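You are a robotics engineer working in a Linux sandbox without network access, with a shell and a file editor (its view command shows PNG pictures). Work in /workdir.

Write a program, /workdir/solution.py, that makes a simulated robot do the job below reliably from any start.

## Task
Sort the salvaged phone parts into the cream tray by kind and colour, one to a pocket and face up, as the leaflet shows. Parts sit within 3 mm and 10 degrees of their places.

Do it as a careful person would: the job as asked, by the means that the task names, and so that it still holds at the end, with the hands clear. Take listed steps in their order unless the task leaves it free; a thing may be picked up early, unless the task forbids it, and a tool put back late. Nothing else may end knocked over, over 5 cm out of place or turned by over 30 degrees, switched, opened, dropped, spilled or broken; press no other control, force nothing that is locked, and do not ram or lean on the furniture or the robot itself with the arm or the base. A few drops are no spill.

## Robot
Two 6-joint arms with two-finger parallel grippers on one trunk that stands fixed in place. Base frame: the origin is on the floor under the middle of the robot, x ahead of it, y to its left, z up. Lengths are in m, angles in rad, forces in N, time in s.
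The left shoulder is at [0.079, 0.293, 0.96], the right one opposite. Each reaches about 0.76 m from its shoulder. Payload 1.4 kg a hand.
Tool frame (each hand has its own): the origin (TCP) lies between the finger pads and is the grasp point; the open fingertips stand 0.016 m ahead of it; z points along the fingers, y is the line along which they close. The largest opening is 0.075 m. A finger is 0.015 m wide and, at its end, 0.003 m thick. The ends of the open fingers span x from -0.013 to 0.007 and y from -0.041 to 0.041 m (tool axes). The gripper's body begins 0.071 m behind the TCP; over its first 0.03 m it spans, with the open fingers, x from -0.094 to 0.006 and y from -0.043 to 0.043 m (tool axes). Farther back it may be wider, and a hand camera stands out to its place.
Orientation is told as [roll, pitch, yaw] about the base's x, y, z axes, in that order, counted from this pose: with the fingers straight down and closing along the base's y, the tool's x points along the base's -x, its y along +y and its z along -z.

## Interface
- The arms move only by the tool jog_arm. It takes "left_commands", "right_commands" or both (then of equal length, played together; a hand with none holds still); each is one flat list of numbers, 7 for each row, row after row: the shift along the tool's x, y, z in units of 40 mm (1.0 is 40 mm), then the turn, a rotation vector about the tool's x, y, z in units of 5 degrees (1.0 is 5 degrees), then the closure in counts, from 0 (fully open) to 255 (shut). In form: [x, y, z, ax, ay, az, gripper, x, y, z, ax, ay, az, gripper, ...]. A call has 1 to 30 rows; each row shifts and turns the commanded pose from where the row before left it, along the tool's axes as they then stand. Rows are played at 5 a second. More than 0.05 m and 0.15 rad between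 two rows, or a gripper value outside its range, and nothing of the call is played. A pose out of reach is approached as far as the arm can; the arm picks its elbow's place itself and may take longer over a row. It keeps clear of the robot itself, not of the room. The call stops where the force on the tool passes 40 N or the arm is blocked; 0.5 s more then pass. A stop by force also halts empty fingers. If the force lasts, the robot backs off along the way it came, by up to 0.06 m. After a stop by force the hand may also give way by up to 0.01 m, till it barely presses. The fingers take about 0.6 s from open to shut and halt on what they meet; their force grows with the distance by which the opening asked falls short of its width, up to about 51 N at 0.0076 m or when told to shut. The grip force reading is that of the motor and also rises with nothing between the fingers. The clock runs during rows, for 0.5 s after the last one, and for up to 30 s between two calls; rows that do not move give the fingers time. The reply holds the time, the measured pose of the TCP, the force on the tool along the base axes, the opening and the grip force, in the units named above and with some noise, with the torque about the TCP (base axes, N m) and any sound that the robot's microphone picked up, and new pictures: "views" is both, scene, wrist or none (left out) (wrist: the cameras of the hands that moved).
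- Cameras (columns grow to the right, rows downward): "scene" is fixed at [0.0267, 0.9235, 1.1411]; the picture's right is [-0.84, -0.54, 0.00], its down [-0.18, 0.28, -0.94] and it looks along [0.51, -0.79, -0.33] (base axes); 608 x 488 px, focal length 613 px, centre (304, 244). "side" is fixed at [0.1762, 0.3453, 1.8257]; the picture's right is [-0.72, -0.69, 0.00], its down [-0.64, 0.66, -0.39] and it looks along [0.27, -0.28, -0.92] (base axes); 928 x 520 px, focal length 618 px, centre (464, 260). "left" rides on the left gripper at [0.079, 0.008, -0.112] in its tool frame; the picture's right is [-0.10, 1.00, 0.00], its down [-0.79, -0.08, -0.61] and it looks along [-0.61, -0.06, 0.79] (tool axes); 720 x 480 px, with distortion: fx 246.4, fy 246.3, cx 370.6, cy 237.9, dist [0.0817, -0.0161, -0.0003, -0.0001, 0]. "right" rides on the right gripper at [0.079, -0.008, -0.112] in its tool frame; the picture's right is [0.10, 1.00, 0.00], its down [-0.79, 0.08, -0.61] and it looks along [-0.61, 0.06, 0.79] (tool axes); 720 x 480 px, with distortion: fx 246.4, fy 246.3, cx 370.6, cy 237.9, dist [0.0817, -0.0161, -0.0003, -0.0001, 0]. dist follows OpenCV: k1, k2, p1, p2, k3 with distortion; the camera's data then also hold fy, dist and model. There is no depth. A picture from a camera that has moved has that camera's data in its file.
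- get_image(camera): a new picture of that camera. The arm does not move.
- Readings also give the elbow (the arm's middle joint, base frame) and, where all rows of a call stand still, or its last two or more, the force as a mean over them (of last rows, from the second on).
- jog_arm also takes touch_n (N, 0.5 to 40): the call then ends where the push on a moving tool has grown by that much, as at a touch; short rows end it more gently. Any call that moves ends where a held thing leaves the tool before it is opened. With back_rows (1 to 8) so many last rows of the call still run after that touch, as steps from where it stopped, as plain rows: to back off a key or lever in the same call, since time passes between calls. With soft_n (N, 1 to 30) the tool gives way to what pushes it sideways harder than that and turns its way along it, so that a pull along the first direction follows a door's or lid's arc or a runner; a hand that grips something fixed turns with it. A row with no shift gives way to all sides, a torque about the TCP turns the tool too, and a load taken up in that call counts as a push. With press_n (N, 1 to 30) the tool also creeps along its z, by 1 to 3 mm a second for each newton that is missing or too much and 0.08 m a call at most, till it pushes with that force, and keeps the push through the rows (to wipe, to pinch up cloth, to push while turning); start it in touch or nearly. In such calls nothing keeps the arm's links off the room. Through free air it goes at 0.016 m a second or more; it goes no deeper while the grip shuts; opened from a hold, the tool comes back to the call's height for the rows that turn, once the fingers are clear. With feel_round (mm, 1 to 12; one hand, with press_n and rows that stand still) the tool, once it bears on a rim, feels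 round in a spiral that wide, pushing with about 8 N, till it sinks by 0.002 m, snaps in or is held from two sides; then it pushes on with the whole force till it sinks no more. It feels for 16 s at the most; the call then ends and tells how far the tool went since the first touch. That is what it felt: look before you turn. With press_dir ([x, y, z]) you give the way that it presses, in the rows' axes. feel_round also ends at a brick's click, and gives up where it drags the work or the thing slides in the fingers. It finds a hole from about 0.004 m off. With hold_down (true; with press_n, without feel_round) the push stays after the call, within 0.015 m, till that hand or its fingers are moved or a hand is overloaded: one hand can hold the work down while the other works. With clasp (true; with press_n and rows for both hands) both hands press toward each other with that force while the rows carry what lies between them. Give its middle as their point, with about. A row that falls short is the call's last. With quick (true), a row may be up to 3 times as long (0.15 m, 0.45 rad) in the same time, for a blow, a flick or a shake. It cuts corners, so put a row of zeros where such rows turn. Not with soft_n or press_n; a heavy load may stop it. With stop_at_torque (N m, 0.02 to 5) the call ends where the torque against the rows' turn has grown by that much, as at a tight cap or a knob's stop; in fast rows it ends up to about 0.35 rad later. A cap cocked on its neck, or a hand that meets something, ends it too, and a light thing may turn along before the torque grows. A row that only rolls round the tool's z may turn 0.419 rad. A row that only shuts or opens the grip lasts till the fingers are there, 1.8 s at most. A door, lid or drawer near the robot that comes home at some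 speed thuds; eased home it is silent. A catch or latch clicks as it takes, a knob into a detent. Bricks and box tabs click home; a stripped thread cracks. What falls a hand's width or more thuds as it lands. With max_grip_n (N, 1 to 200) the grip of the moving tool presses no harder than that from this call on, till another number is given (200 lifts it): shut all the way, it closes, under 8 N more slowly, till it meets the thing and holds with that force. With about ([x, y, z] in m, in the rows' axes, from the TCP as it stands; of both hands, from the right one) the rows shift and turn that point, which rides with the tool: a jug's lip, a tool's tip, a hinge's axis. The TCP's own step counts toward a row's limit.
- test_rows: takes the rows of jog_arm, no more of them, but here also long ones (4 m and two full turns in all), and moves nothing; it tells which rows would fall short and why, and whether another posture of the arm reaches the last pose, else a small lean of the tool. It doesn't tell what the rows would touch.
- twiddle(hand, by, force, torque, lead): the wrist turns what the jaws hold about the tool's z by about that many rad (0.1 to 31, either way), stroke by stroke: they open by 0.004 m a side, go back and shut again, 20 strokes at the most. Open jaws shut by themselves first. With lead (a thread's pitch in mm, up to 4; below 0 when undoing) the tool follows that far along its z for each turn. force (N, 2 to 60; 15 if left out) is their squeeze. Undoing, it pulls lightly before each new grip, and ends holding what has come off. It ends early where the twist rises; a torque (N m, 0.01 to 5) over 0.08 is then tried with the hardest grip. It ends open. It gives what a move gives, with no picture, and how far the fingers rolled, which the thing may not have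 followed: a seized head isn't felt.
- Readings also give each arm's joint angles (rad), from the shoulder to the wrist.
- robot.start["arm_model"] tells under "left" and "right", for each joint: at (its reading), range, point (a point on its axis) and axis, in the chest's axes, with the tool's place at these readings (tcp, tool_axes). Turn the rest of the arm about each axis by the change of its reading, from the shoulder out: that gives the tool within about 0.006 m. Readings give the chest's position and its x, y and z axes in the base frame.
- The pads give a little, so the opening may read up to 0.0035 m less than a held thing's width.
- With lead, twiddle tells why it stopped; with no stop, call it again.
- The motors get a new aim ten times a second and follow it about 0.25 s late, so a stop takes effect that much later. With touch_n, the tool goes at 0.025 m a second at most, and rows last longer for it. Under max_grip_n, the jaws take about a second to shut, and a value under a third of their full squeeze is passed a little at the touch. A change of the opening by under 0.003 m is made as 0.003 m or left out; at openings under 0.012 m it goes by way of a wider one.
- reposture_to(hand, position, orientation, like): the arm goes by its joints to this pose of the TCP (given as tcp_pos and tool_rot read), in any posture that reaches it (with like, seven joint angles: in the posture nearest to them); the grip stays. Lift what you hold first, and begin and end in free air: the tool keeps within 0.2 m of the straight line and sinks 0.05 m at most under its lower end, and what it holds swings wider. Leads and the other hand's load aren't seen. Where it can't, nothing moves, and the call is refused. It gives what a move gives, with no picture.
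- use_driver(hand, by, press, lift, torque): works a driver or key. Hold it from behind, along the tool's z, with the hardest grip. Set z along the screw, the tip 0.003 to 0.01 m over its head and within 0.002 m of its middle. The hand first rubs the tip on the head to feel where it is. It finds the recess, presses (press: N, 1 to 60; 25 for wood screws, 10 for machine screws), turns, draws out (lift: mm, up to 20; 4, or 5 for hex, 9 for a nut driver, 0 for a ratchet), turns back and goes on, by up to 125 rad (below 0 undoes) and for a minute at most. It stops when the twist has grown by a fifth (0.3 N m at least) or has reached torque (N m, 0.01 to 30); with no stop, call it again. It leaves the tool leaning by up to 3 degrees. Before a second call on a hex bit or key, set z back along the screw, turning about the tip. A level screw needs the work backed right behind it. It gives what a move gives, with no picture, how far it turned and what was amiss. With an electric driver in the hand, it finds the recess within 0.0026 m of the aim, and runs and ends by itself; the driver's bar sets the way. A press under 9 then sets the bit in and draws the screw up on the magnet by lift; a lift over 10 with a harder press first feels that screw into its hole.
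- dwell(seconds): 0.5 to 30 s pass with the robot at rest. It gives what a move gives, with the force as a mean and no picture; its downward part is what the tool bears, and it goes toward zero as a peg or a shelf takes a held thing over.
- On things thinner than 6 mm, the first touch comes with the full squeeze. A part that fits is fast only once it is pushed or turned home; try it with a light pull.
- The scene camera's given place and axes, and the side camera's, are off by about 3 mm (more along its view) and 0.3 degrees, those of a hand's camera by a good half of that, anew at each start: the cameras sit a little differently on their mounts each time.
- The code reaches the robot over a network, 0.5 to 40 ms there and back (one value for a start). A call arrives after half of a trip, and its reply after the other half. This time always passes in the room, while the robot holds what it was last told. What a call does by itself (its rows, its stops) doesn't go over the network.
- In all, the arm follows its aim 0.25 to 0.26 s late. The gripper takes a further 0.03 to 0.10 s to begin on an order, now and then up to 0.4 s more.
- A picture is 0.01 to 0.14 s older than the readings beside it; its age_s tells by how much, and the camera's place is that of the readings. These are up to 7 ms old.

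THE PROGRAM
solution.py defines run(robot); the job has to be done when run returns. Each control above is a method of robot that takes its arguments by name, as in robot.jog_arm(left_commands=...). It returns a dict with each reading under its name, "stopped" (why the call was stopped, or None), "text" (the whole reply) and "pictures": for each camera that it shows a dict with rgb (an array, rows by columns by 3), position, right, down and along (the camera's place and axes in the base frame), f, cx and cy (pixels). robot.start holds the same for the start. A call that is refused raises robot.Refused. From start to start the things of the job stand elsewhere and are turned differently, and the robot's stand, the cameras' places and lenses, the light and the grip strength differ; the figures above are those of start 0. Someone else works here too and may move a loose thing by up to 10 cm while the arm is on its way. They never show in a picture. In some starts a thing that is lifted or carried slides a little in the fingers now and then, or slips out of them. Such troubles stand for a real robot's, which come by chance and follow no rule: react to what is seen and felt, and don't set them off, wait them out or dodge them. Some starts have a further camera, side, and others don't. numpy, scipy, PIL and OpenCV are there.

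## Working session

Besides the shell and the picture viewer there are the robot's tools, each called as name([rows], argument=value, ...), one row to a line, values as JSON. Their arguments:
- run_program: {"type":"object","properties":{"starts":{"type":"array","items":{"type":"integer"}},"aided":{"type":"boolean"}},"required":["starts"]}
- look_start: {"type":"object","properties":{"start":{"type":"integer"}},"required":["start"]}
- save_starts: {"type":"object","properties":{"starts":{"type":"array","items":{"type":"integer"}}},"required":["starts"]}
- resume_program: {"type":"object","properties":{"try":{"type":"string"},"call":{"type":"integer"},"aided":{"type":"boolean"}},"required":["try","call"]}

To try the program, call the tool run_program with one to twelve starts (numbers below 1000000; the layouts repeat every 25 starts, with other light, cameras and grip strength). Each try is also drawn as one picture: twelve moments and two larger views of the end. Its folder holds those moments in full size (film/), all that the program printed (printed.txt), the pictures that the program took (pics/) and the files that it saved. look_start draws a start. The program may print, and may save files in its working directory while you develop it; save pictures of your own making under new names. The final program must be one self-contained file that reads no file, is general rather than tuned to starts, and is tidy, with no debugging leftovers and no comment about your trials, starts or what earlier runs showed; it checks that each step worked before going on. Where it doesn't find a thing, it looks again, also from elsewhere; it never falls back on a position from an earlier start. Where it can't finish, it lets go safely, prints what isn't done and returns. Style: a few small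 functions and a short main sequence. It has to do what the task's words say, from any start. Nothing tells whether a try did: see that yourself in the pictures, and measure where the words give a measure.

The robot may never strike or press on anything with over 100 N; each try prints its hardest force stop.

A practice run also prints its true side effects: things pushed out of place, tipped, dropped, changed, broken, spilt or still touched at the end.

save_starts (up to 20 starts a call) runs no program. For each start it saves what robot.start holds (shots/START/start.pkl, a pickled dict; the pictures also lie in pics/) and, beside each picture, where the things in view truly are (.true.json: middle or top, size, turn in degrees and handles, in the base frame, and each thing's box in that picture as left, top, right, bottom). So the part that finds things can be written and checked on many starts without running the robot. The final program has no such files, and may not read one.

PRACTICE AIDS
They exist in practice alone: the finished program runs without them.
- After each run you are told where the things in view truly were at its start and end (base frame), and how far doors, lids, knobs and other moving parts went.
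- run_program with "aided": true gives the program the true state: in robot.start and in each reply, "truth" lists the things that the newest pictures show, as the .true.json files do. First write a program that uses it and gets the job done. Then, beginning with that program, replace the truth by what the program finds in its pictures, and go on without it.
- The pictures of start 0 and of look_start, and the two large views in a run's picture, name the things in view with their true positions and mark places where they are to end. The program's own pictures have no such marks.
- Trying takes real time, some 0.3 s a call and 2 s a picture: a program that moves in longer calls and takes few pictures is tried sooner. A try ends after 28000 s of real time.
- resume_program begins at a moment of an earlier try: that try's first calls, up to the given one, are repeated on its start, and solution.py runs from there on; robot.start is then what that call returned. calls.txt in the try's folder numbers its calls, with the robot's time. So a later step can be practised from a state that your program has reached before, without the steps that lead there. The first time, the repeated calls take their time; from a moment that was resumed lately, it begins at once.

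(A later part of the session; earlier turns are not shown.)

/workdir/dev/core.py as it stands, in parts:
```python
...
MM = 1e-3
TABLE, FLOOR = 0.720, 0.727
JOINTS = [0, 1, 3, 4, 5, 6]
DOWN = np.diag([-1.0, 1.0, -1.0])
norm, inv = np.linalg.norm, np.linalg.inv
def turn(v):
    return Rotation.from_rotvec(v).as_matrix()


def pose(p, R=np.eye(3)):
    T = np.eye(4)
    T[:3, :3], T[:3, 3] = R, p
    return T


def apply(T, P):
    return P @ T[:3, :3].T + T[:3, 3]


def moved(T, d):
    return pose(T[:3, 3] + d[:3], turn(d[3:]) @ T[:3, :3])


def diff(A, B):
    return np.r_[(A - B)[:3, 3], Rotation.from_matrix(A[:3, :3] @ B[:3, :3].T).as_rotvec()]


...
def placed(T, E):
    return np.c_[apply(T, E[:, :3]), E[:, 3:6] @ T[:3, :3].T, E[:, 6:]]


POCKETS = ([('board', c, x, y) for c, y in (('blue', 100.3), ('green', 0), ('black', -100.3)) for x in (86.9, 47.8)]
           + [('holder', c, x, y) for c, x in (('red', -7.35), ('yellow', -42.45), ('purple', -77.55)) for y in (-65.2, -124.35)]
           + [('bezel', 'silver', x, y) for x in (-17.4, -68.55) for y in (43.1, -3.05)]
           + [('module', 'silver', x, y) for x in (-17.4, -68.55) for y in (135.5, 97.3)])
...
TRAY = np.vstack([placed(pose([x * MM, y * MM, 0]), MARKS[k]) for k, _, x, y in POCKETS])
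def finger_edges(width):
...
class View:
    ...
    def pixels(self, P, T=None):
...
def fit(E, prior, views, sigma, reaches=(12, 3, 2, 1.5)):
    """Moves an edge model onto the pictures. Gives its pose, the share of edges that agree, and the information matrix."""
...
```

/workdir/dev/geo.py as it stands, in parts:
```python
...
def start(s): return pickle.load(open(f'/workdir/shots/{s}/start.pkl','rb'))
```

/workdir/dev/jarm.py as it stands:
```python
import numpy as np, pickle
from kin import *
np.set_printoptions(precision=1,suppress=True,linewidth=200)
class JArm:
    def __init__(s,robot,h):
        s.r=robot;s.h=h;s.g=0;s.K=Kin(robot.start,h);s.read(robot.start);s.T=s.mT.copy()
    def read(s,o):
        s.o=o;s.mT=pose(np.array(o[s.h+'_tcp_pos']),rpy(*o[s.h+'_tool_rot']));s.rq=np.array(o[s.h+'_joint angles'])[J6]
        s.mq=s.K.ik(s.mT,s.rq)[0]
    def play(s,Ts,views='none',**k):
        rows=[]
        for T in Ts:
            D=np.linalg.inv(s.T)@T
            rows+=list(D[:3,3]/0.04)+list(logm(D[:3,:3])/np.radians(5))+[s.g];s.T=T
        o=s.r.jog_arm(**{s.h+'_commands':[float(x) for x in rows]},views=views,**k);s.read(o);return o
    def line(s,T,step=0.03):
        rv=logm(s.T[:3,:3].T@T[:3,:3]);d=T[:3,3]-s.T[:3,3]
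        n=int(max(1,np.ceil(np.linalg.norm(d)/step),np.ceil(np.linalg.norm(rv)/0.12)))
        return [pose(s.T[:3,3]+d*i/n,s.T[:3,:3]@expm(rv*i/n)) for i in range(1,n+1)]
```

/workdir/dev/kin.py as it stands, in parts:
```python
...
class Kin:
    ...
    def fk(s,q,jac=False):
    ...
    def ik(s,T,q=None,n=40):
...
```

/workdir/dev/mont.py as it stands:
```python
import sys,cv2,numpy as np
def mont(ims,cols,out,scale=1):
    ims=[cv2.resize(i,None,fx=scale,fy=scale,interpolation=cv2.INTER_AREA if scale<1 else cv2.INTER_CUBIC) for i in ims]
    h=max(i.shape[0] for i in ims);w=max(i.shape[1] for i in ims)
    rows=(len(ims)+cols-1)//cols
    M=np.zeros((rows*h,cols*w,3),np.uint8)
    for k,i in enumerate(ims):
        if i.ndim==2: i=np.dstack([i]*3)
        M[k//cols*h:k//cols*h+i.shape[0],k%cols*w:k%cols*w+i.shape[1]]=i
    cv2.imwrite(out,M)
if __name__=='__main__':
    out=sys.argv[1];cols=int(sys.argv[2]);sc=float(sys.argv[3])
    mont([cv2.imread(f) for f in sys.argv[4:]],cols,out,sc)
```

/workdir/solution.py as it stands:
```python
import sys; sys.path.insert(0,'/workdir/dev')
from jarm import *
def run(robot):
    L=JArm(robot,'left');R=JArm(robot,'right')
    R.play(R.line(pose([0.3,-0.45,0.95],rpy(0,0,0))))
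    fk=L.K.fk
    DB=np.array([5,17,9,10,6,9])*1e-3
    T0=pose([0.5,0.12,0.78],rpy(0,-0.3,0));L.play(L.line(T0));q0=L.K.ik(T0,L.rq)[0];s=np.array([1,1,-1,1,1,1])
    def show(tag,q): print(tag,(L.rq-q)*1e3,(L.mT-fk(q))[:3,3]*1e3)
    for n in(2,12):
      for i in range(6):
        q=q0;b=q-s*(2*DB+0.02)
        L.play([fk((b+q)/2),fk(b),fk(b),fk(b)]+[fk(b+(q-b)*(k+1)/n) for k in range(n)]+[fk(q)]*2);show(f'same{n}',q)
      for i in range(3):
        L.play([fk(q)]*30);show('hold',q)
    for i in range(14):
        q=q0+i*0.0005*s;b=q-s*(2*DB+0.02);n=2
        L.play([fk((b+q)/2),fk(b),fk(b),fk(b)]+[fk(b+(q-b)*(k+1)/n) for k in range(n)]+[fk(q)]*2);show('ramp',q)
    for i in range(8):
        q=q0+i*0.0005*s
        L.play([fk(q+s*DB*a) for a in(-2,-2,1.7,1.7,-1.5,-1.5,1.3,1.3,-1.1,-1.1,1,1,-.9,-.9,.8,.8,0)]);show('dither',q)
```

```bash
cd /workdir; ls runs/007_start2/pics | head -8; head -5 runs/007_start2/calls.txt | cut -c1-200; cat runs/007_start2/pics/$(ls runs/007_start2/pics | grep json | head -1) | head -c 600; du -sh runs/007_start2/pics
cd dev; cat >> core.py <<'E'


# ---------------------------------------------------------------- arms

TIP = np.array([0.007, 0, 0.016])
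LAG_UP, LAG_DOWN = np.array([6, 15, 9, 6, 6, 7]) * MM, np.array([6, 21, 9, 8, 6, 7]) * MM
BACKLASH = 0.0033
ERROR_SIGMA = np.r_[[0.05] * 6, [0.012] * 6, [0.02] * 6, [0.002] * 3, [0.005] * 3, 0.4]


def hand(tip, yaw=0.0, lean=0.0):
    R = turn([0, 0, yaw]) @ turn([0, -lean, 0]) @ DOWN
    return pose(np.asarray(tip) - R @ TIP, R)


class Arm:
    def __init__(self, robot, side):
        self.robot, self.side, self.sign = robot, side, 1 if side == 'left' else -1
        model = robot.start['arm_model'][side]
        chest = pose(robot.start['chest position'], Rotation.from_matrix(np.array(robot.start['chest axes']).T).as_matrix())
        self.zero, self.limits = np.array(model['at'])[JOINTS], np.array(model['range'])[JOINTS]
        self.points, self.axes = apply(chest, np.array(model['point'])[JOINTS]), np.array(model['axis'])[JOINTS] @ chest[:3, :3].T
        self.axes /= norm(self.axes, axis=1, keepdims=True)
        self.tool = chest @ pose(model['tcp'], Rotation.from_matrix(np.array(model['tool_axes']).T).as_matrix())
        self.errors, self.fix, self.slack, self.opening, self.q = np.zeros(25), np.eye(4), 0.0, 0.075, self.zero
        self.read(robot.start)
        self.aim = self.q
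        self.mount = self.given_mount = inv(self.forward(self.q)[0]) @ View(robot.start['pictures'][side], None, 0).T

    def forward(self, q):
        T, axes, points = np.eye(4), [], []
        for R, axis, point in zip(turn(self.axes * (q - self.zero)[:, None]), self.axes, self.points):
            axes.append(T[:3, :3] @ axis)
            points.append(apply(T, point))
            T = T @ pose(point - R @ point, R)
        T = T @ self.tool
        return T, np.hstack([np.cross(axes, T[:3, 3] - points), axes]).T

    def solve(self, T, place, q):
        for _ in range(25):
            F, J = place(q)
            e = diff(T, F)
            if abs(e).max() < 2e-5:
                return q
            d = np.linalg.solve(J.T @ J + 1e-6 * np.eye(6), J.T @ e)
            q = np.clip(q + d / max(1, abs(d).max() / 0.5), *self.limits.T)

    def model(self, q, slack, errors):
        T, J = self.forward(q)
        load = J[2] + np.cross(J[3:].T, T[:3, :3] @ [-0.044, 0, -0.15])[:, 2]
        offset = errors[:6] + errors[6:12] * (q - [0, 0.8, 1.4, 0.8, 1.57, 0]) + errors[12:18] * load
        offset[0] += slack * (1 + errors[24])
        T, J = self.forward(q + offset)
        return T @ moved(np.eye(4), errors[18:24]), J

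    def true(self, q):
        T, J = self.model(q, self.slack, self.errors)
        return self.fix @ T, J

    @property
    def T(self):
        return self.true(self.q)[0]

    def joints(self, T):
        """The readings at which the hand is truly at T, or None if it is out of easy reach."""
        dx, dy = T[:2, 3] - self.points[0, :2]
        azimuth = -self.sign * np.arctan2(dy, dx)
        yaw = np.arctan2(-T[0, 1], T[1, 1]) + self.sign * azimuth
        q = self.solve(T, self.true, np.array([azimuth, 0.8, 1.4, 0.8, 1.57, 0]))
        if q is not None and q[2] > 0.3 and (q > self.limits[:, 0] + 0.04).all() and (q < self.limits[:, 1] - 0.04).all():
            return q

    def read(self, reply):
        T = pose(reply[self.side + '_tcp_pos'], Rotation.from_euler('xyz', reply[self.side + '_tool_rot']).as_matrix() @ DOWN)
        rough = np.array(reply[self.side + '_joint angles'])[JOINTS]
        q = self.solve(T, self.forward, rough)
        q = rough if q is None else q
        self.slack = np.clip(self.slack + self.q[0] - q[0], -BACKLASH, BACKLASH)
        self.q, self.width, self.force = q, reply[self.side + '_grip_width'], np.array(reply[self.side + '_wrist_force'])

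    def drive(self, aim, **options):
        """Moves the commanded pose in a straight line to that of the joint angles aim. False if the arm was stopped."""
        A, B = self.forward(self.aim)[0], self.forward(aim)[0]
        n = int(max(norm((B - A)[:3, 3]) / 0.035, abs(aim - self.aim).sum() / 0.14)) + 1
        path = [pose(A[:3, 3] + (B - A)[:3, 3] * s, self.forward(self.aim + (aim - self.aim) * s)[0][:3, :3]) for s in np.linspace(0, 1, n + 1)]
        steps = [diff(inv(a) @ b, np.eye(4)) / ([0.04] * 3 + [np.radians(5)] * 3) for a, b in zip(path, path[1:] + [B])]
        closure = 255 * (1 - self.opening / 0.075)
        for i in range(0, len(steps), 30):
            rows = [float(v) for step in steps[i:i + 30] for v in (*step, closure)]
            reply = self.robot.jog_arm(**{self.side + '_commands': rows}, views='none', **options)
            self.read(reply)
            if reply['stopped']:
                self.aim = self.q
                return False
        self.aim = aim
        return True

    def step(self, change):
        """Turns the joints by change, allowing for their friction."""
        way = np.sign(change) * (abs(change) > 0.0015)
        lag = (LAG_UP - LAG_DOWN + way * (LAG_UP + LAG_DOWN)) / 2
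        done = self.drive(self.q + change + lag)
        if done:
            self.aim = self.aim + 0.5 * abs(way) * (self.q + lag - self.aim)
        return done

    def go(self, T, within=0.01, tries=12):
        for _ in range(tries):
            q = self.joints(T)
            if q is None or not self.step(q - self.q):
                return False
            if norm(diff(T, self.T)[:3]) < within:
                return True
        return False

    def look(self):
        reply = self.robot.get_image(camera=self.side)
        view = View(reply['pictures'][self.side], self.mount, self.width)
        q = self.solve(view.read @ inv(self.given_mount), self.forward, self.q)
        view.arm, view.q, view.slack = self, self.q if q is None else q, self.slack
        view.T = self.model(view.q, view.slack, self.errors)[0] @ self.mount
        return view


# ---------------------------------------------------------------- finding the tray

LABEL_TINTS = {'blue': (-1.1, -0.6, -0.1), 'green': (-1, -0.4, -1), 'black': (-1.4, -1.3, -1.2),
               'red': (-0.2, -1.3, -1.1), 'yellow': (0, -0.2, -0.8), 'purple': (-0.5, -0.9, -0.1)}


def find_tray(view):
    """The tray's pose in this view, from its coloured labels, or None."""
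    tint = np.log((view.img + 8) / (cv2.medianBlur(view.rgb, 41) + 8.0))
    count, blobs, stats, centres = cv2.connectedComponentsWithStats((tint.min(2) < -0.45) * view.free)
    pairs = []
    for i in range(1, count):
        if 15 < stats[i, 4] < 1500:
            colour = np.median(tint[blobs == i], 0)
            name = min(LABEL_TINTS, key=lambda c: norm(colour / norm(colour) - LABEL_TINTS[c] / norm(LABEL_TINTS[c])))
            pairs += [(x * MM, y * MM, 0, *centres[i]) for _, c, x, y in POCKETS if c == name]
    if len(pairs) < 10:
        return None
    P, uv = np.hsplit(np.array(pairs), [3])
    K = np.array([[view.lens['f'], 0, view.lens['cx']], [0, view.lens['fy'], view.lens['cy']], [0, 0, 1]])
    dice, best = np.random.default_rng(0), (4, None)
    for _ in range(3000):
        pick = dice.choice(len(P), 3, replace=False)
        for r, t in zip(*cv2.solveP3P(P[pick], uv[pick], K, np.array(view.lens['dist']), cv2.SOLVEPNP_AP3P)[1:]):
            if np.isfinite(r).all():
                T = view.T @ pose(t.ravel(), turn(r.ravel()))
                if np.trace(T[:3, :3]) > 2.96 and abs(T[2, 3] - FLOOR) < 0.06:
                    best = max(best, (np.exp(-((view.pixels(apply(T, P)) - uv) ** 2).sum(1) / 9).sum(), T), key=lambda b: b[0])
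    if best[1] is not None:
        T, share, H = fit(TRAY, best[1], [view], [0.002] * 3 + [0.01] * 3, (6, 3, 2, 1.5))
        return T if share > 0.5 else None
E
cat > log.py <<'E'


class Recorder:
    def __init__(s,robot):
        s.r=robot;s.start=robot.start;s.Refused=robot.Refused;s.log=[]
    def __getattr__(s,name):
        def call(**k):
            o=getattr(s.r,name)(**k)
            s.log.append((name,k,{**o,'pictures':{c:{a:b for a,b in p.items() if a!='rgb'} for c,p in o.get('pictures',{}).items()}}))
            return o
        return call
    def save(s):
        import pickle
        pickle.dump((s.start,s.log),open('log.pkl','wb'))
_run=run
def run(robot):
    r=Recorder(robot)
    try: _run(r)
    finally: r.save()
E
cat > x_survey.py <<'E'


def run(robot):
    np.set_printoptions(precision=1,suppress=True,linewidth=200)
    L,R=arms=[Arm(robot,s) for s in('left','right')]
    def park(a): a.go(hand([0.27,0.45*a.sign,0.93]))
    for a in arms:
        T=a.T;T[2,3]=max(T[2,3],0.93);a.go(T);park(a)
    tray=None
    for a in arms:
        for x,y,z in((0.42,0.14*a.sign+0.05,0.9),(0.40,0.05,0.84)):
            a.go(hand([x,y,z]));v=a.look();T=find_tray(v);print(a.side,None if T is None else diff(T,np.eye(4))*1e3)
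            if tray is None and T is not None: tray=T[:3,3]
        park(a)
    for a,ys in((L,(0.38,0.2,0.03)),(R,(-0.44,-0.26,-0.08))):
        for k,y in enumerate(ys):
            for x,z in((-0.14,0.79),(-0.04,0.79),(0.04,0.82))[::(-1)**k]:
                for lean in np.arange(0,0.7,0.05):
                    T=hand([tray[0]+x,tray[1]+y,z],0,lean)
                    if a.joints(T) is not None and (x<0 or lean>0.15): break
                ok=a.go(T);a.look()
                if not ok: print('fail',a.side,x,y,lean)
        park(a)
E
cat core.py x_survey.py log.py > ../solution.py
```

```text
000_left.json
000_left.png
000_right.json
000_right.png
000_scene.json
000_scene.png
000_side.json
000_side.png
1 1.6 s jog_arm
2 5.5 s jog_arm
3 6.8 s jog_arm
4 7.5 s jog_arm
5 8.2 s jog_arm
{"position": [0.2673, 0.511, 1.0489], "right": [0.0944, 0.9954, 0.0193], "down": [0.784, -0.0862, 0.6147], "along": [0.6135, -0.0428, -0.7886], "f": 246.4, "cx": 370.6, "cy": 237.9, "fy": 246.3, "dist": [0.0817, -0.0161, -0.0003, -0.0001, 0], "model": "radial", "age_s": 0.034}59M	runs/007_start2/pics
```

run_program(starts=[25,26])

```text
start 25: the program ran to its end; ended at 102 s after 58 calls; force stops 0; side effects: none; picture: runs/012_start25/film.png
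truly, at the start (base frame, m): charge port board middle [0.572, -0.245, 0.732], turned 81.0 degrees; charge port board middle [0.637, -0.241, 0.732], turned -103.0 degrees; charge port board middle [0.596, 0.468, 0.732], turned 106.0 degrees; charge port board middle [0.658, 0.474, 0.732], turned 106.0 degrees; charge port board middle [0.609, 0.378, 0.732], turned -79.0 degrees; charge port board middle [0.473, 0.456, 0.732], turned -91.0 degrees; dual sim holder middle [0.504, -0.156, 0.731], turned -89.0 degrees; dual sim holder middle [0.571, -0.152, 0.731], turned 94.0 degrees; dual sim holder middle [0.51, -0.249, 0.731], turned 91.0 degrees; dual sim holder middle [0.415, 0.451, 0.731], turned -105.0 degrees; dual sim holder middle [0.634, -0.149, 0.731], turned -98.0 degrees; dual sim holder middle [0.664, 0.383, 0.731], turned 80.0 degrees; camera bezel middle [0.386, -0.163, 0.731], turned -105.0 degrees; camera module middle [0.347, 0.237, 0.724], turned -137.0 degrees; camera bezel middle [0.387, -0.255, 0.731], turned -75.0 degrees; camera module middle [0.349, 0.106, 0.724], turned 101.0 degrees
truly, at the end (base frame, m): charge port board middle [0.572, -0.245, 0.732], turned 81.0 degrees; charge port board middle [0.637, -0.241, 0.732], turned -103.0 degrees; charge port board middle [0.596, 0.468, 0.732], turned 106.0 degrees; charge port board middle [0.658, 0.474, 0.732], turned 106.0 degrees; charge port board middle [0.609, 0.378, 0.732], turned -79.0 degrees; charge port board middle [0.473, 0.456, 0.732], turned -91.0 degrees; dual sim holder middle [0.504, -0.156, 0.731], turned -89.0 degrees; dual sim holder middle [0.571, -0.152, 0.731], turned 94.0 degrees; dual sim holder middle [0.51, -0.249, 0.731], turned 91.0 degrees; dual sim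 holder middle [0.415, 0.451, 0.731], turned -105.0 degrees; dual sim holder middle [0.634, -0.149, 0.731], turned -98.0 degrees; dual sim holder middle [0.664, 0.383, 0.731], turned 80.0 degrees; camera bezel middle [0.386, -0.163, 0.731], turned -105.0 degrees; camera module middle [0.347, 0.237, 0.724], turned -137.0 degrees; camera bezel middle [0.387, -0.255, 0.731], turned -75.0 degrees; camera module middle [0.349, 0.106, 0.724], turned 101.0 degrees
left [518.2 119.2 720.2  14.6  77.6  11. ]
left [524.3 125.6 724.6  32.9  66.8  10.8]
right [526.2 116.2 729.2  22.2   4.6  10.1]
right [526.4 116.3 729.5  22.9   4.9  10.4]

start 26: the program ran to its end; ended at 112 s after 63 calls; force stops 0; side effects: none; picture: runs/012_start26/film.png
truly, at the start (base frame, m): charge port board middle [0.571, -0.363, 0.732], turned 66.0 degrees; charge port board middle [0.635, -0.377, 0.732], turned -119.0 degrees; charge port board middle [0.545, 0.338, 0.732], turned 100.0 degrees; charge port board middle [0.607, 0.338, 0.732], turned 101.0 degrees; charge port board middle [0.549, 0.246, 0.732], turned -84.0 degrees; charge port board middle [0.422, 0.338, 0.732], turned -96.0 degrees; dual sim holder middle [0.53, -0.259, 0.731], turned -104.0 degrees; dual sim holder middle [0.596, -0.274, 0.731], turned 78.0 degrees; dual sim holder middle [0.511, -0.351, 0.731], turned 75.0 degrees; dual sim holder middle [0.363, 0.338, 0.731], turned -111.0 degrees; dual sim holder middle [0.657, -0.287, 0.731], turned -113.0 degrees; dual sim holder middle [0.605, 0.246, 0.731], turned 75.0 degrees; camera bezel middle [0.415, -0.234, 0.731], turned -121.0 degrees; camera module middle [0.387, 0.188, 0.726], turned -65.0 degrees; camera bezel middle [0.39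, -0.323, 0.731], turned -90.0 degrees; camera module middle [0.477, -0.365, 0.727], turned 30.0 degrees
truly, at the end (base frame, m): charge port board middle [0.571, -0.363, 0.732], turned 66.0 degrees; charge port board middle [0.635, -0.377, 0.732], turned -119.0 degrees; charge port board middle [0.545, 0.338, 0.732], turned 100.0 degrees; charge port board middle [0.607, 0.338, 0.732], turned 101.0 degrees; charge port board middle [0.549, 0.246, 0.732], turned -84.0 degrees; charge port board middle [0.422, 0.338, 0.732], turned -96.0 degrees; dual sim holder middle [0.53, -0.259, 0.731], turned -104.0 degrees; dual sim holder middle [0.596, -0.274, 0.731], turned 78.0 degrees; dual sim holder middle [0.511, -0.351, 0.731], turned 75.0 degrees; dual sim holder middle [0.363, 0.338, 0.731], turned -111.0 degrees; dual sim holder middle [0.657, -0.287, 0.731], turned -113.0 degrees; dual sim holder middle [0.605, 0.246, 0.731], turned 75.0 degrees; camera bezel middle [0.415, -0.234, 0.731], turned -121.0 degrees; camera module middle [0.387, 0.188, 0.726], turned -65.0 degrees; camera bezel middle [0.39, -0.323, 0.731], turned -90.0 degrees; camera module middle [0.477, -0.365, 0.727], turned 30.0 degrees
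left [540.5  12.7 724.7   0.1  -7.3  36.8]
left [535.2  11.3 728.4 -11.2  -9.8  35.1]
right [515.2  -3.3 718.5 -31.7  70.2  41.9]
right None
```

```bash
cd /workdir; ls runs/012_start26/pics | head -14 | tr '\n' ' '; cd dev; cat > replay.py <<'E'
import pickle,glob,cv2,numpy as np
class Replay:
    class Refused(Exception): pass
    def __init__(s,d):
        s.d=d=glob.glob(f'/workdir/runs/{d}')[-1] if not d.startswith('/') else d
        s.start,s.log=pickle.load(open(d+'/log.pkl','rb'));s.i=0;s.files={};n=0
        F=sorted(glob.glob(d+'/pics/*.png'),key=lambda f:int(f.split('/')[-1].split('_')[0]));F=[f for f in F if '/000_' not in f]
        for i,(name,k,o) in enumerate(s.log):
            for c in o['pictures']: s.files[i,c]=F[n] if n<len(F) else None;n+=1
    def reply(s,i):
        name,k,o=s.log[i];return {**o,'pictures':{c:{**p,'rgb':np.ascontiguousarray(cv2.imread(s.files[i,c])[...,::-1])} for c,p in o['pictures'].items()}}
    def __getattr__(s,name):
        def call(**k):
            if s.i>=len(s.log) or s.log[s.i][0]!=name: raise RuntimeError(f'replay diverged at {s.i}')
            s.i+=1;return s.reply(s.i-1)
        return call
def views(d,M):
    r=Replay(d);A={h:M.Arm(r,h) for h in('left','right')};V=[]
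    for i,(name,k,o) in enumerate(r.log):
        if name=='get_image': r.i=i;V.append(A[k['camera']].look());V[-1].i=i
        elif name=='jog_arm':
            for h in A:
                if h+'_commands' in k: A[h].read(o)
    return r,A,V
E
cat > b1.py <<'E'
import core,sys,time
from core import *
from replay import *
from mont import mont
np.set_printoptions(precision=1,suppress=True,linewidth=200)
r,A,V=views('012_start26',core)
print(r.log[[i for i,l in enumerate(r.log) if l[0]=='get_image'][0]][2].keys())
for v in V:
    t=time.time();T=find_tray(v);print(v.arm.side,None if T is None else diff(T,np.eye(4))*1e3,time.time()-t)
mont([(v.rgb*np.where(v.free,1,0.6)[...,None]).astype(np.uint8)[::-1,::-1,::-1] for v in V[2:22]],4,'m1.png',0.62)
E
python b1.py
```

```text
000_left.json 000_left.png 000_right.json 000_right.png 000_scene.json 000_scene.png 000_side.json 000_side.png 008_left.json 008_left.png 010_left.json 010_left.png 015_right.json 015_right.png dict_keys(['stopped', 'text', 'taken', 'pictures'])
left [540.5  12.7 724.7   0.1  -7.3  36.8] 0.25689196586608887
left [535.2  11.3 728.4 -11.2  -9.8  35.1] 0.2441556453704834
right [515.2  -3.3 718.5 -31.7  70.2  41.9] 0.24471545219421387
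right None 0.23173856735229492
left None 0.22402167320251465
left None 0.2178330421447754
left None 0.2263484001159668
left None 0.19472122192382812
left [541.6   9.1 725.7   0.5 -14.5  37.1] 0.21758055686950684
left [541.7  12.9 726.2  -0.2 -11.8  37.1] 0.20694923400878906
left None 0.19838690757751465
left [534.6   7.1 727.7 -11.6 -14.3  35.7] 0.19794487953186035
left [536.8   2.6 728.9 -22.6 -17.4  36.1] 0.19457697868347168
right None 0.22836923599243164
right None 0.19739151000976562
right None 0.2321326732635498
right None 0.20764970779418945
right None 0.22532391548156738
right None 0.21469736099243164
right [523.2   0.8 717.8 -35.   67.8  41.9] 0.21324610710144043
right None 0.1855010986328125
right None 0.19707226753234863
```

View /workdir/dev/m1.png

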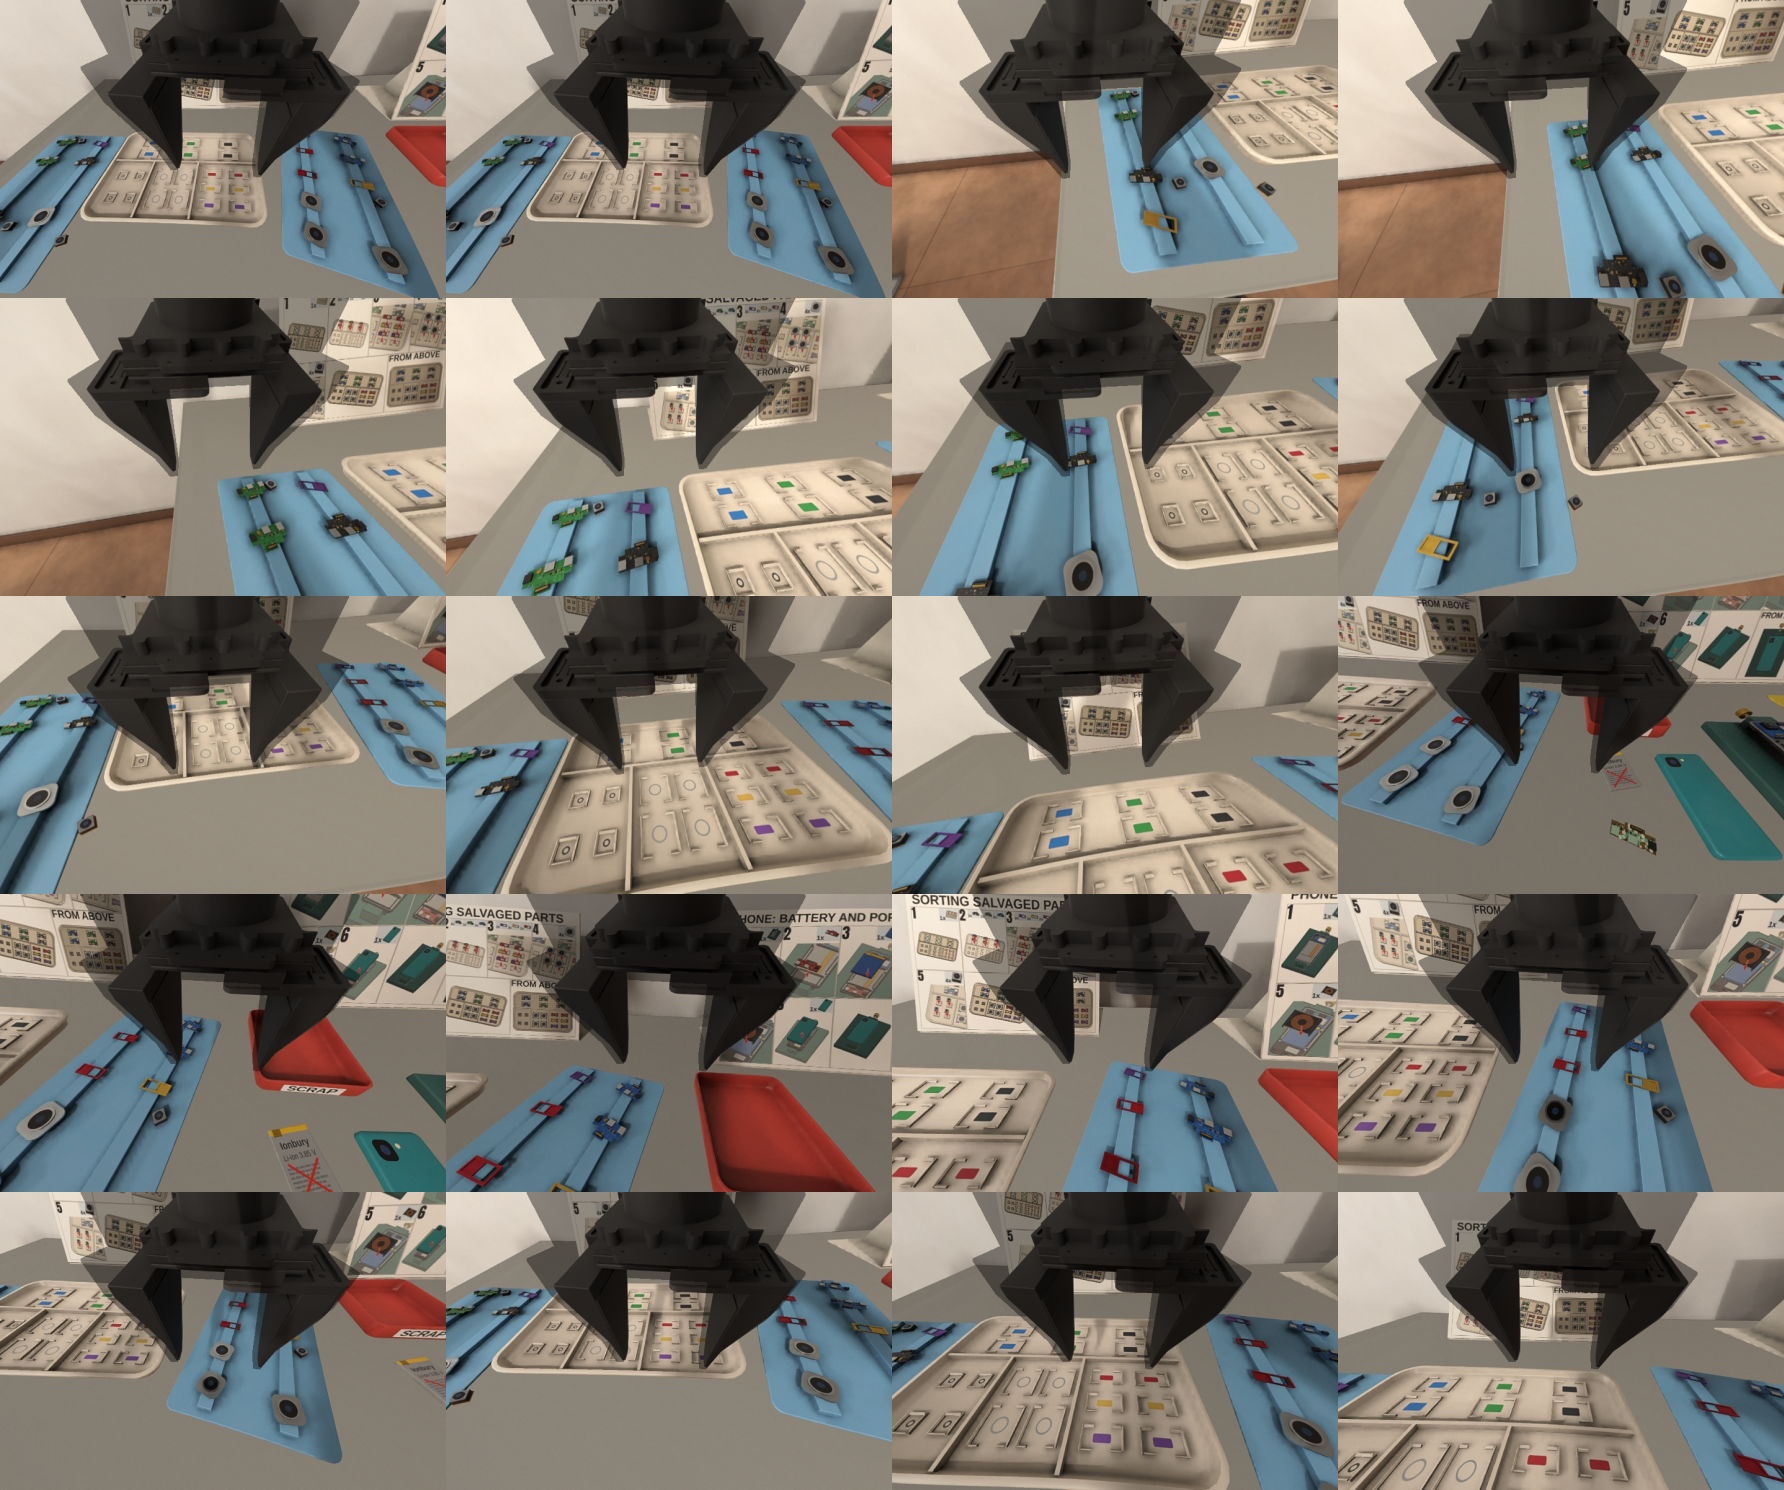

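```bash
cd /workdir/dev; python - <<'E'
s=open('core.py').read()
s=s.replace("TABLE, FLOOR = 0.720, 0.727","TABLE = -0.007")
s=s.replace("ERROR_SIGMA = np.r_[[0.05] * 6, [0.012] * 6, [0.02] * 6, [0.002] * 3, [0.005] * 3, 0.4]",
"ERROR_SIGMA = np.r_[[0.04] * 6, [0.015] * 6, [0.02] * 6, [0.002] * 3, [0.005] * 3, 0.4, 0.2, 0.2, 0.005]\nMODEL_NOISE = np.diag(np.square([0.0006] * 3 + [0.002] * 3))")
s=s.replace("self.errors, self.fix, self.slack, self.opening, self.q = np.zeros(25), np.eye(4), 0.0, 0.075, self.zero",
"self.errors, self.doubt = np.r_[np.zeros(25), 0, 0, -0.727], np.diag(ERROR_SIGMA ** 2)\n        self.fix, self.slack, self.opening, self.q = np.eye(4), 0.0, 0.075, self.zero")
s=s.replace("return T @ moved(np.eye(4), errors[18:24]), J","return pose(errors[25:]) @ T @ moved(np.eye(4), errors[18:24]), J")
s=s.replace("""        dx, dy = T[:2, 3] - self.points[0, :2]
        azimuth = -self.sign * np.arctan2(dy, dx)
        yaw = np.arctan2(-T[0, 1], T[1, 1]) + self.sign * azimuth
""","""        dx, dy = (T[:3, 3] - self.shoulder)[:2]
        azimuth = self.axes[0, 2] * np.arctan2(dy, dx)
""")
s=s.replace("""    def joints(self, T):""","""    @property
    def shoulder(self):
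        return self.points[0] + self.errors[25:]

    def learn(self, view, T, H):
        \"\"\"Updates the arm's reading errors from a picture that showed the hand at T, with information H.\"\"\"
        noise, errors = inv(H + np.eye(6)) + MODEL_NOISE, self.errors
        for _ in range(4):
            F = self.model(view.q, view.slack, errors)[0]
            J = np.array([diff(self.model(view.q, view.slack, errors + d)[0], F) * 1e5 for d in np.eye(28) * 1e-5]).T
            gain = self.doubt @ J.T @ inv(J @ self.doubt @ J.T + noise)
            before, errors = errors, self.errors + gain @ (diff(T, F) + J @ (errors - self.errors))
            if abs(errors - before).max() < 0.005:
                break
        self.errors, self.doubt = errors, self.doubt - gain @ J @ self.doubt

    def localise(self, view, landmarks, learn=True):
        \"\"\"Sets the view's camera pose from the arm's readings and the landmarks in it. True if they were seen.\"\"\"
        centre = pose((view.T @ inv(self.mount))[:3, 3])
        T, share, H = fit(placed(inv(centre), landmarks), centre, [view], [0.0025] * 3 + [0.008] * 3, (10, 5, 3, 2, 1.5))
        seen = centre @ inv(T) @ view.T @ inv(self.mount)
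        view.share, view.innov = share, diff(seen, view.T @ inv(self.mount))
        if share > 0.5 and learn:
            self.learn(view, seen, H)
        F = self.model(view.q, view.slack, self.errors)[0]
        T = moved(F, np.linalg.solve(H + inv(MODEL_NOISE) / 2, H @ diff(seen, F)) * (share > 0.5))
        view.T, self.fix = T @ self.mount, T @ inv(F)
        view.res = diff(T, F)
        return share > 0.5

    def find_fingers(self, view):
        \"\"\"Sets where the camera sits on the hand, from the outlines of the open fingers.\"\"\"
        camera, view.T = view.T, self.given_mount
        T, share, _ = fit(finger_edges(view.width), np.eye(4), [view], [0.002] * 3 + [0.003] * 3, (9, 3, 2, 1.5))
        view.T = camera
        if share > 0.6:
            self.mount = inv(T) @ self.given_mount
        return share, diff(T,np.eye(4))*1e3

    def joints(self, T):""")
s=s.replace("abs(T[2, 3] - FLOOR) < 0.06","abs(T[2, 3]) < 0.06")
open('core.py','w').write(s)
E
cat > b2.py <<'E'
import core,sys,time
from core import *
from replay import *
np.set_printoptions(precision=1,suppress=True,linewidth=200)
for d in sys.argv[1:]:
    r,A,V=views(d,core)
    for h,a in A.items():
        W=[v for v in V if v.arm is a];print(a.find_fingers(W[0]),a.find_fingers(W[1]))
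        for k,v in enumerate(W):
            t=time.time();v.T=a.model(v.q,v.slack,a.errors)[0]@a.mount;ok=k>0 and a.localise(v,TRAY);p=''
            if not ok:
                T=find_tray(v);p='pnp fail'
                if T is not None: v.T=inv(T)@v.T;ok=a.localise(v,TRAY);p='pnp'
            print(h,k,ok,p,'%.2f'%v.share,v.innov*1e3,v.res*1e3,'%.2f'%(time.time()-t))
        print(a.errors*1e3)
E
python b2.py 012_start25 012_start26
```

```text
(0, array([0., 0., 0., 0., 0., 0.])) (0, array([0., 0., 0., 0., 0., 0.]))
left 0 True pnp 0.97 [ 0.  -0.1  0.1  0.6  0.5  0.3] [-0.   0.  -0.  -0.  -0.2 -0. ] 0.31
left 1 True  0.97 [ 1.3  1.1 -2.   3.5  1.5  0.1] [ 0.   0.1 -0.2  0.6 -0.4 -0.2] 0.03
left 2 True  0.85 [-1.7  0.8  1.4 -4.1 -1.   0.6] [-0.   0.1  0.3 -0.9 -0.2 -0. ] 0.03
left 3 True  0.94 [ 0.8  0.8  4.1  1.6 -9.6  0.6] [-0.2  0.1  0.5 -1.3 -0.9  0.3] 0.03
left 4 True  0.97 [-1.2 -0.3 -0.5 -0.5  2.4 -1.5] [-0.3 -0.1 -0.1  0.2  0.5 -0.9] 0.02
left 5 True  0.96 [-1.4  0.6  0.8  0.1  0.3  1.9] [-0.6  0.   0.4 -0.3  0.7  0.4] 0.04
left 6 True  0.96 [ 1.2  0.9  0.5 -0.7  0.9  2.3] [ 0.7  0.4  0.4 -0.5  0.4  1.5] 0.05
left 7 True  0.94 [-1.8  0.6  0.6  1.2 -1.4  0.9] [-0.7  0.4  0.1  0.4 -0.8  0.1] 0.04
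left 8 True  0.97 [-0.7  1.1 -1.   0.7 -1.2  0.6] [-0.4  0.7 -0.7  0.6 -0.5  0.5] 0.03
left 9 True  0.98 [ 1.1 -0.  -0.3  1.9 -0.1  1.3] [ 0.7 -0.  -0.2  1.3 -0.3  0.8] 0.04
left 10 True  0.96 [-5.2  1.1 -1.8  2.2  1.4 -0.7] [-2.9  0.6 -1.   1.9  1.7 -0.7] 0.03
[  -3.    20.6  -45.8  -37.9    2.6  -12.5  -10.    -5.2   -8.9  -15.1   -2.6  -10.9    0.    -0.7    8.   -13.8   -0.1    0.     0.3    1.    -3.8   -0.2   -7.9    0.1 -321.7 -553.8 -113.2 -732.8]
(0, array([0., 0., 0., 0., 0., 0.])) (0, array([0., 0., 0., 0., 0., 0.]))
right 0 True pnp 0.92 [-0.2  0.1  0.  -0.5 -0.7 -0.3] [-0.   0.   0.  -0.1 -0.  -0. ] 0.29
right 1 True  0.92 [-0.2  0.  -0.  -0.6  0.5 -0.2] [-0.1 -0.  -0.  -0.2  0.2 -0.1] 0.03
right 2 True  0.87 [ 1.3  0.2  0.2  7.7 -0.7 -1.8] [ 0.  -0.  -0.   2.1  0.2 -0.1] 0.03
right 3 True  0.90 [ 0.5 -0.1  0.4  4.1 -1.3 -1.9] [ 0.  -0.1  0.2  0.8 -0.4 -0.5] 0.03
right 4 True  0.73 [-1.  -0.2 -0.6 -1.   0.6  2.8] [-0.2  0.1 -0.1 -0.2  0.3  0.8] 0.02
right 5 True  0.93 [-0.9 -0.  -1.9  1.3  3.8  0.1] [-0.2 -0.1 -0.3  0.1  0.8 -0.1] 0.03
right 6 True  0.92 [ 0.9 -0.8 -1.5 -4.  -0.6  1.2] [ 0.6 -0.7 -0.8 -3.3 -0.8  0.8] 0.03
right 7 True  0.85 [-0.5 -1.5 -1.1 -4.   0.9 -0.4] [ 0.1 -0.7 -0.8 -2.6 -0.4 -0.5] 0.03
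right 8 True  0.86 [ 1.   0.5 -1.2 -1.7 -2.3  0.2] [ 0.3  0.3 -0.7 -1.2 -1.1 -0.1] 0.03
right 9 True  0.96 [-2.1 -1.5 -0.8 -1.8  2.8 -2. ] [-0.9 -0.6 -0.1 -1.1  1.7 -1. ] 0.04
right 10 True  0.93 [ 0.1  0.  -2.3 -2.6  5.   1.8] [ 0.2  0.1 -0.6 -1.3  1.4  0.6] 0.03
[   3.6    5.7  -13.8   30.7   13.    15.5   -2.     9.4    3.1   -6.9   -8.2   -3.8    0.     0.3   -2.3  -15.    -0.2    0.     0.5    0.    -2.1    2.7  -15.2   -0.   -62.7 -526.2 -109.9 -729.3]
(0, array([0., 0., 0., 0., 0., 0.])) (0, array([0., 0., 0., 0., 0., 0.]))
left 0 True pnp 0.97 [-0.   0.  -0.  -0.  -0.1 -0. ] [-0.  0.  0.  0.  0. -0.] 0.31
left 1 True  0.98 [ 2.3  0.  -2.3  5.3  5.   0. ] [ 0.1 -0.  -0.2  1.   0.3 -0. ] 0.04
left 2 True  0.91 [-1.9  0.1 -0.  -7.5  0.7 -0.7] [-0.   0.   0.  -1.8 -0.3 -0.1] 0.04
left 3 True  0.96 [  3.    0.2   3.2  -2.2 -10.1  -0.1] [ 0.1  0.1  0.4 -1.9 -1.   0.1] 0.04
left 4 True  0.95 [-1.   0.  -0.2 -0.8  2.4 -1.2] [-0.2 -0.  -0.  -0.2  0.4 -0.7] 0.03
left 5 True  0.98 [ 0.6 -0.7  2.5  0.1 -1.6 -1.4] [ 0.2 -0.5  0.9 -0.3 -0.3 -1. ] 0.03
left 6 True  0.98 [-0.4  0.6 -0.7  3.2  4.1  0.9] [-0.2  0.5 -0.4  2.5  2.6  0.6] 0.03
left 7 True  0.95 [-0.1  0.2 -0.2  2.2 -0.7  0.7] [-0.   0.2 -0.2  1.6 -0.5  0.4] 0.03
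left 8 True  0.93 [ 1.7 -0.2 -1.2  1.1 -3.2 -0.2] [ 0.9 -0.1 -0.8  1.  -1.6 -0.1] 0.02
left 9 True  0.98 [ 0.1  0.3 -1.2  1.9  3.4  2.3] [-0.1 -0.  -0.7  1.   1.8  1. ] 0.04
left 10 True  0.98 [-1.   0.4 -1.9  1.7  5.7 -0.8] [-0.5  0.2 -0.8  0.8  2.  -0.3] 0.03
[  -4.1   -2.7   -1.4   25.8   -9.   -40.6    4.1    6.     0.5   -7.6   -8.3    4.6    0.    -0.5   -3.2   -7.    -0.2   -0.    -1.3   -0.4   -1.3   -3.1  -10.8    0.7 -135.1 -528.7  -10.5 -728.5]
(0, array([0., 0., 0., 0., 0., 0.])) (0, array([0., 0., 0., 0., 0., 0.]))
right 0 True pnp 0.98 [-0.1 -0.1 -0.2  0.4 -0.8  0.2] [-0.  -0.  -0.   0.1 -0.2 -0.1] 0.29
right 1 True  0.97 [-0.1 -0.  -0.1  0.2 -0.4 -0.1] [-0.   0.  -0.   0.  -0.1 -0.1] 0.03
right 2 True  0.92 [ 6.6  1.2  3.9 13.1 -7.8 -3.6] [ 0.  -0.1  0.3  2.8 -0.3 -0. ] 0.03
right 3 True  0.97 [ 1.8  0.   1.8  6.7 -6.3 -4. ] [ 0.   0.   0.2  0.9 -0.2 -0.2] 0.03
right 4 False pnp fail 0.00 [0. 0. 0. 0. 0. 0.] [0. 0. 0. 0. 0. 0.] 0.26
right 5 True  0.98 [-2.2 -1.7 -3.3  0.5  6.   2. ] [-0.4 -0.4 -0.7 -0.6  0.4  1.6] 0.03
right 6 True  0.97 [ 1.7 -0.7  0.3 -3.  -2.3  1.1] [ 0.8 -0.5 -0.1 -2.2 -1.7  0.3] 0.03
right 7 True  0.93 [-0.6 -0.9 -0.7 -2.4  1.4  1.1] [-0.1 -0.5 -0.4 -1.8 -0.2  0.6] 0.03
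right 8 True  0.95 [ 0.8 -0.3 -2.  -0.8 -1.9 -1.3] [ 0.3 -0.3 -1.2 -0.9 -0.7 -1. ] 0.03
right 9 True  0.98 [-3.  -2.  -0.9 -1.3 -0.9 -0. ] [-1.3 -1.1 -0.2 -1.1  0.3  0.1] 0.04
right 10 False pnp fail 0.29 [ 3.5 -2.4 -3.7 -3.9  6.2 -5.8] [0. 0. 0. 0. 0. 0.] 0.23
[   1.1   18.   -40.9  -35.6   -4.4   43.    -8.3   -7.4  -13.2  -20.1    7.5  -11.2    0.    -5.9   -3.8   -9.4    0.2   -0.     1.    -0.8   -2.    -1.2  -19.5    0.9 -124.8 -547.9   -8.7 -727.8]
```

```bash
cd /workdir/dev; cat > b3.py <<'E'
import pickle
from core import *
from kin import Kin
np.set_printoptions(precision=1,suppress=True,linewidth=200)
st,LOG=pickle.load(open('/workdir/runs/006_start2/log.pkl','rb'))
V=[v for v in pickle.load(open('trayviews.pkl','rb')) if np.median(np.abs(v['e'][v['ok']]))<0.12 and v['ok'].sum()>90]
O=pose([0.4807,0.0606,0.727])
for v in V:
    l=v['l'];K=Kin(st,v['h']);F=K.fk(l['mq']);T=O@v['T']@inv(v['X']);d=diff(T,F)*1e3;q=K.ik(T,l['mq'])[0]
    print(v['h'][0],np.round(l['mq'],2).tolist(),'world',d[:3],'tool',F[:3,:3].T@d[3:],'dq',(q-l['mq'])*1e3)
E
python b3.py | cut -c1-170
```

```text
l [0.41, 0.53, 2.0, 0.26, 1.72, 0.38] world [ 2.2  7.4 -2.4] tool [-18.9  15.8  42. ] dq [-10.9  18.3 -22.7  24.4   8.4 -49. ]
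l [0.63, 0.61, 1.87, 0.26, 1.84, 0.57] world [ 4.2  9.  -3.6] tool [-25.4  11.7  48.2] dq [-14.2  20.2 -22.5  22.7  10.1 -55.2]
l [0.8, 0.75, 1.62, 0.35, 1.96, 0.72] world [ 5.8 10.4 -5.3] tool [-30.7   7.6  53.6] dq [-15.7  23.1 -22.2  20.6  12.7 -58.6]
l [0.38, 0.65, 1.83, 0.21, 1.75, 0.34] world [ 1.9  5.5 -3.5] tool [-15.1  17.5  48.1] dq [ -5.9  21.8 -28.   26.9   6.5 -49.7]
l [0.58, 0.72, 1.71, 0.21, 1.87, 0.49] world [ 3.8  8.8 -3.9] tool [-22.5  13.8  50.6] dq [-12.7  20.5 -25.4  24.9   7.8 -55.4]
l [0.74, 0.85, 1.48, 0.29, 1.99, 0.62] world [ 5.5  9.9 -5.7] tool [-27.5  10.8  56.5] dq [-14.3  25.4 -28.7  24.3   9.8 -59.3]
l [0.52, 0.84, 1.51, 0.19, 1.89, 0.43] world [ 3.6  8.2 -4.6] tool [-20.5  17.2  52.9] dq [-10.8  24.5 -34.6  32.2   6.2 -54.6]
l [0.67, 0.97, 1.29, 0.24, 2.0, 0.52] world [ 5.5  9.7 -6. ] tool [-24.7  13.6  57.9] dq [-13.4  28.9 -38.6  30.7   7.5 -59. ]
l [0.44, 0.99, 1.15, 1.01, 1.58, 0.44] world [ 2.8  5.4 -1.7] tool [-22.   12.3  39. ] dq [ -4.2  30.5 -48.9  38.5  15.2 -42.9]
l [0.5, 0.99, 1.13, 1.03, 1.58, -0.29] world [ 6.7  7.4 -1.1] tool [-8.1 23.7 32.6] dq [-12.   35.8 -59.4  43.6  15.2 -44.3]
l [0.55, 0.93, 1.27, 0.96, 1.57, -0.94] world [ 7.8  6.5 -2. ] tool [10.5 25.7 32.7] dq [-13.4  37.7 -58.4  43.8  15.6 -45.8]
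l [0.31, 1.08, 0.98, 1.1, 1.57, 1.1] world [ 0.3  3.2 -1.6] tool [-24.   -0.8  39.8] dq [ -0.7  35.3 -61.9  47.4  12.1 -40.3]
l [0.37, 0.86, 1.41, 0.9, 1.57, 0.38] world [ 3.2  7.1 -1. ] tool [-17.1  12.3  32.3] dq [-10.1  22.4 -34.9  29.8  12.  -42.3]
l [0.49, 0.55, 1.89, 0.45, 1.7, 0.47] world [ 2.9  7.7 -2.4] tool [-21.9  14.   40.9] dq [-11.5  20.1 -23.8  24.4  10.9 -49.1]
l [0.46, 0.43, 1.7, 1.0, 1.56, -0.23] world [ 4.8  5.2 -0.4] tool [-8.3 18.8 33.1] dq [ -8.7  21.4 -26.5  21.2  12.7 -41.8]
l [0.57, 0.62, 1.5, 1.01, 1.56, -0.59] world [ 6.7  6.  -0.9] tool [-0.7 24.4 31.9] dq [-12.2  26.7 -35.9  28.7  14.6 -44.2]
l [0.48, 0.43, 1.95, 0.46, 1.32, -0.66] world [ 4.8  4.8 -3.3] tool [ 0.8 27.9 37.2] dq [ -5.9  25.  -27.9  27.   15.4 -48.4]
l [0.45, 0.5, 1.89, 0.44, 1.18, -0.87] world [ 5.2  4.1 -2.9] tool [ 6.4 26.1 34.1] dq [ -5.4  24.7 -33.5  33.8  14.7 -48.2]
r [0.62, 0.65, 1.76, 0.39, 1.79, 0.58] world [-1.1  0.5  2.4] tool [-18.9 -21.4  12. ] dq [  0.3 -26.1  41.1 -43.8  -4.    6. ]
r [0.81, 0.83, 1.45, 0.5, 1.92, 0.74] world [-1.6  0.9  0.8] tool [-17.9 -17.2  12.6] dq [  3.  -22.9  45.5 -48.   -0.3   6.7]
r [0.55, 0.83, 1.51, 0.37, 1.84, 0.49] world [-2.6  2.2  2.2] tool [-18.1 -21.2   8.6] dq [  4.7 -26.8  48.5 -48.8  -3.8   5.5]
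r [0.73, 0.98, 1.2, 0.46, 1.96, 0.62] world [-1.9  0.   1.1] tool [-16.4 -18.2  12.6] dq [  1.5 -29.3  61.  -57.4  -2.    4. ]
r [0.66, 0.69, 1.64, 0.57, 1.76, 0.63] world [-2.5  2.7  1. ] tool [-18.4 -21.1   6.4] dq [  7.8 -24.1  41.  -43.8  -0.5   8.7]
```

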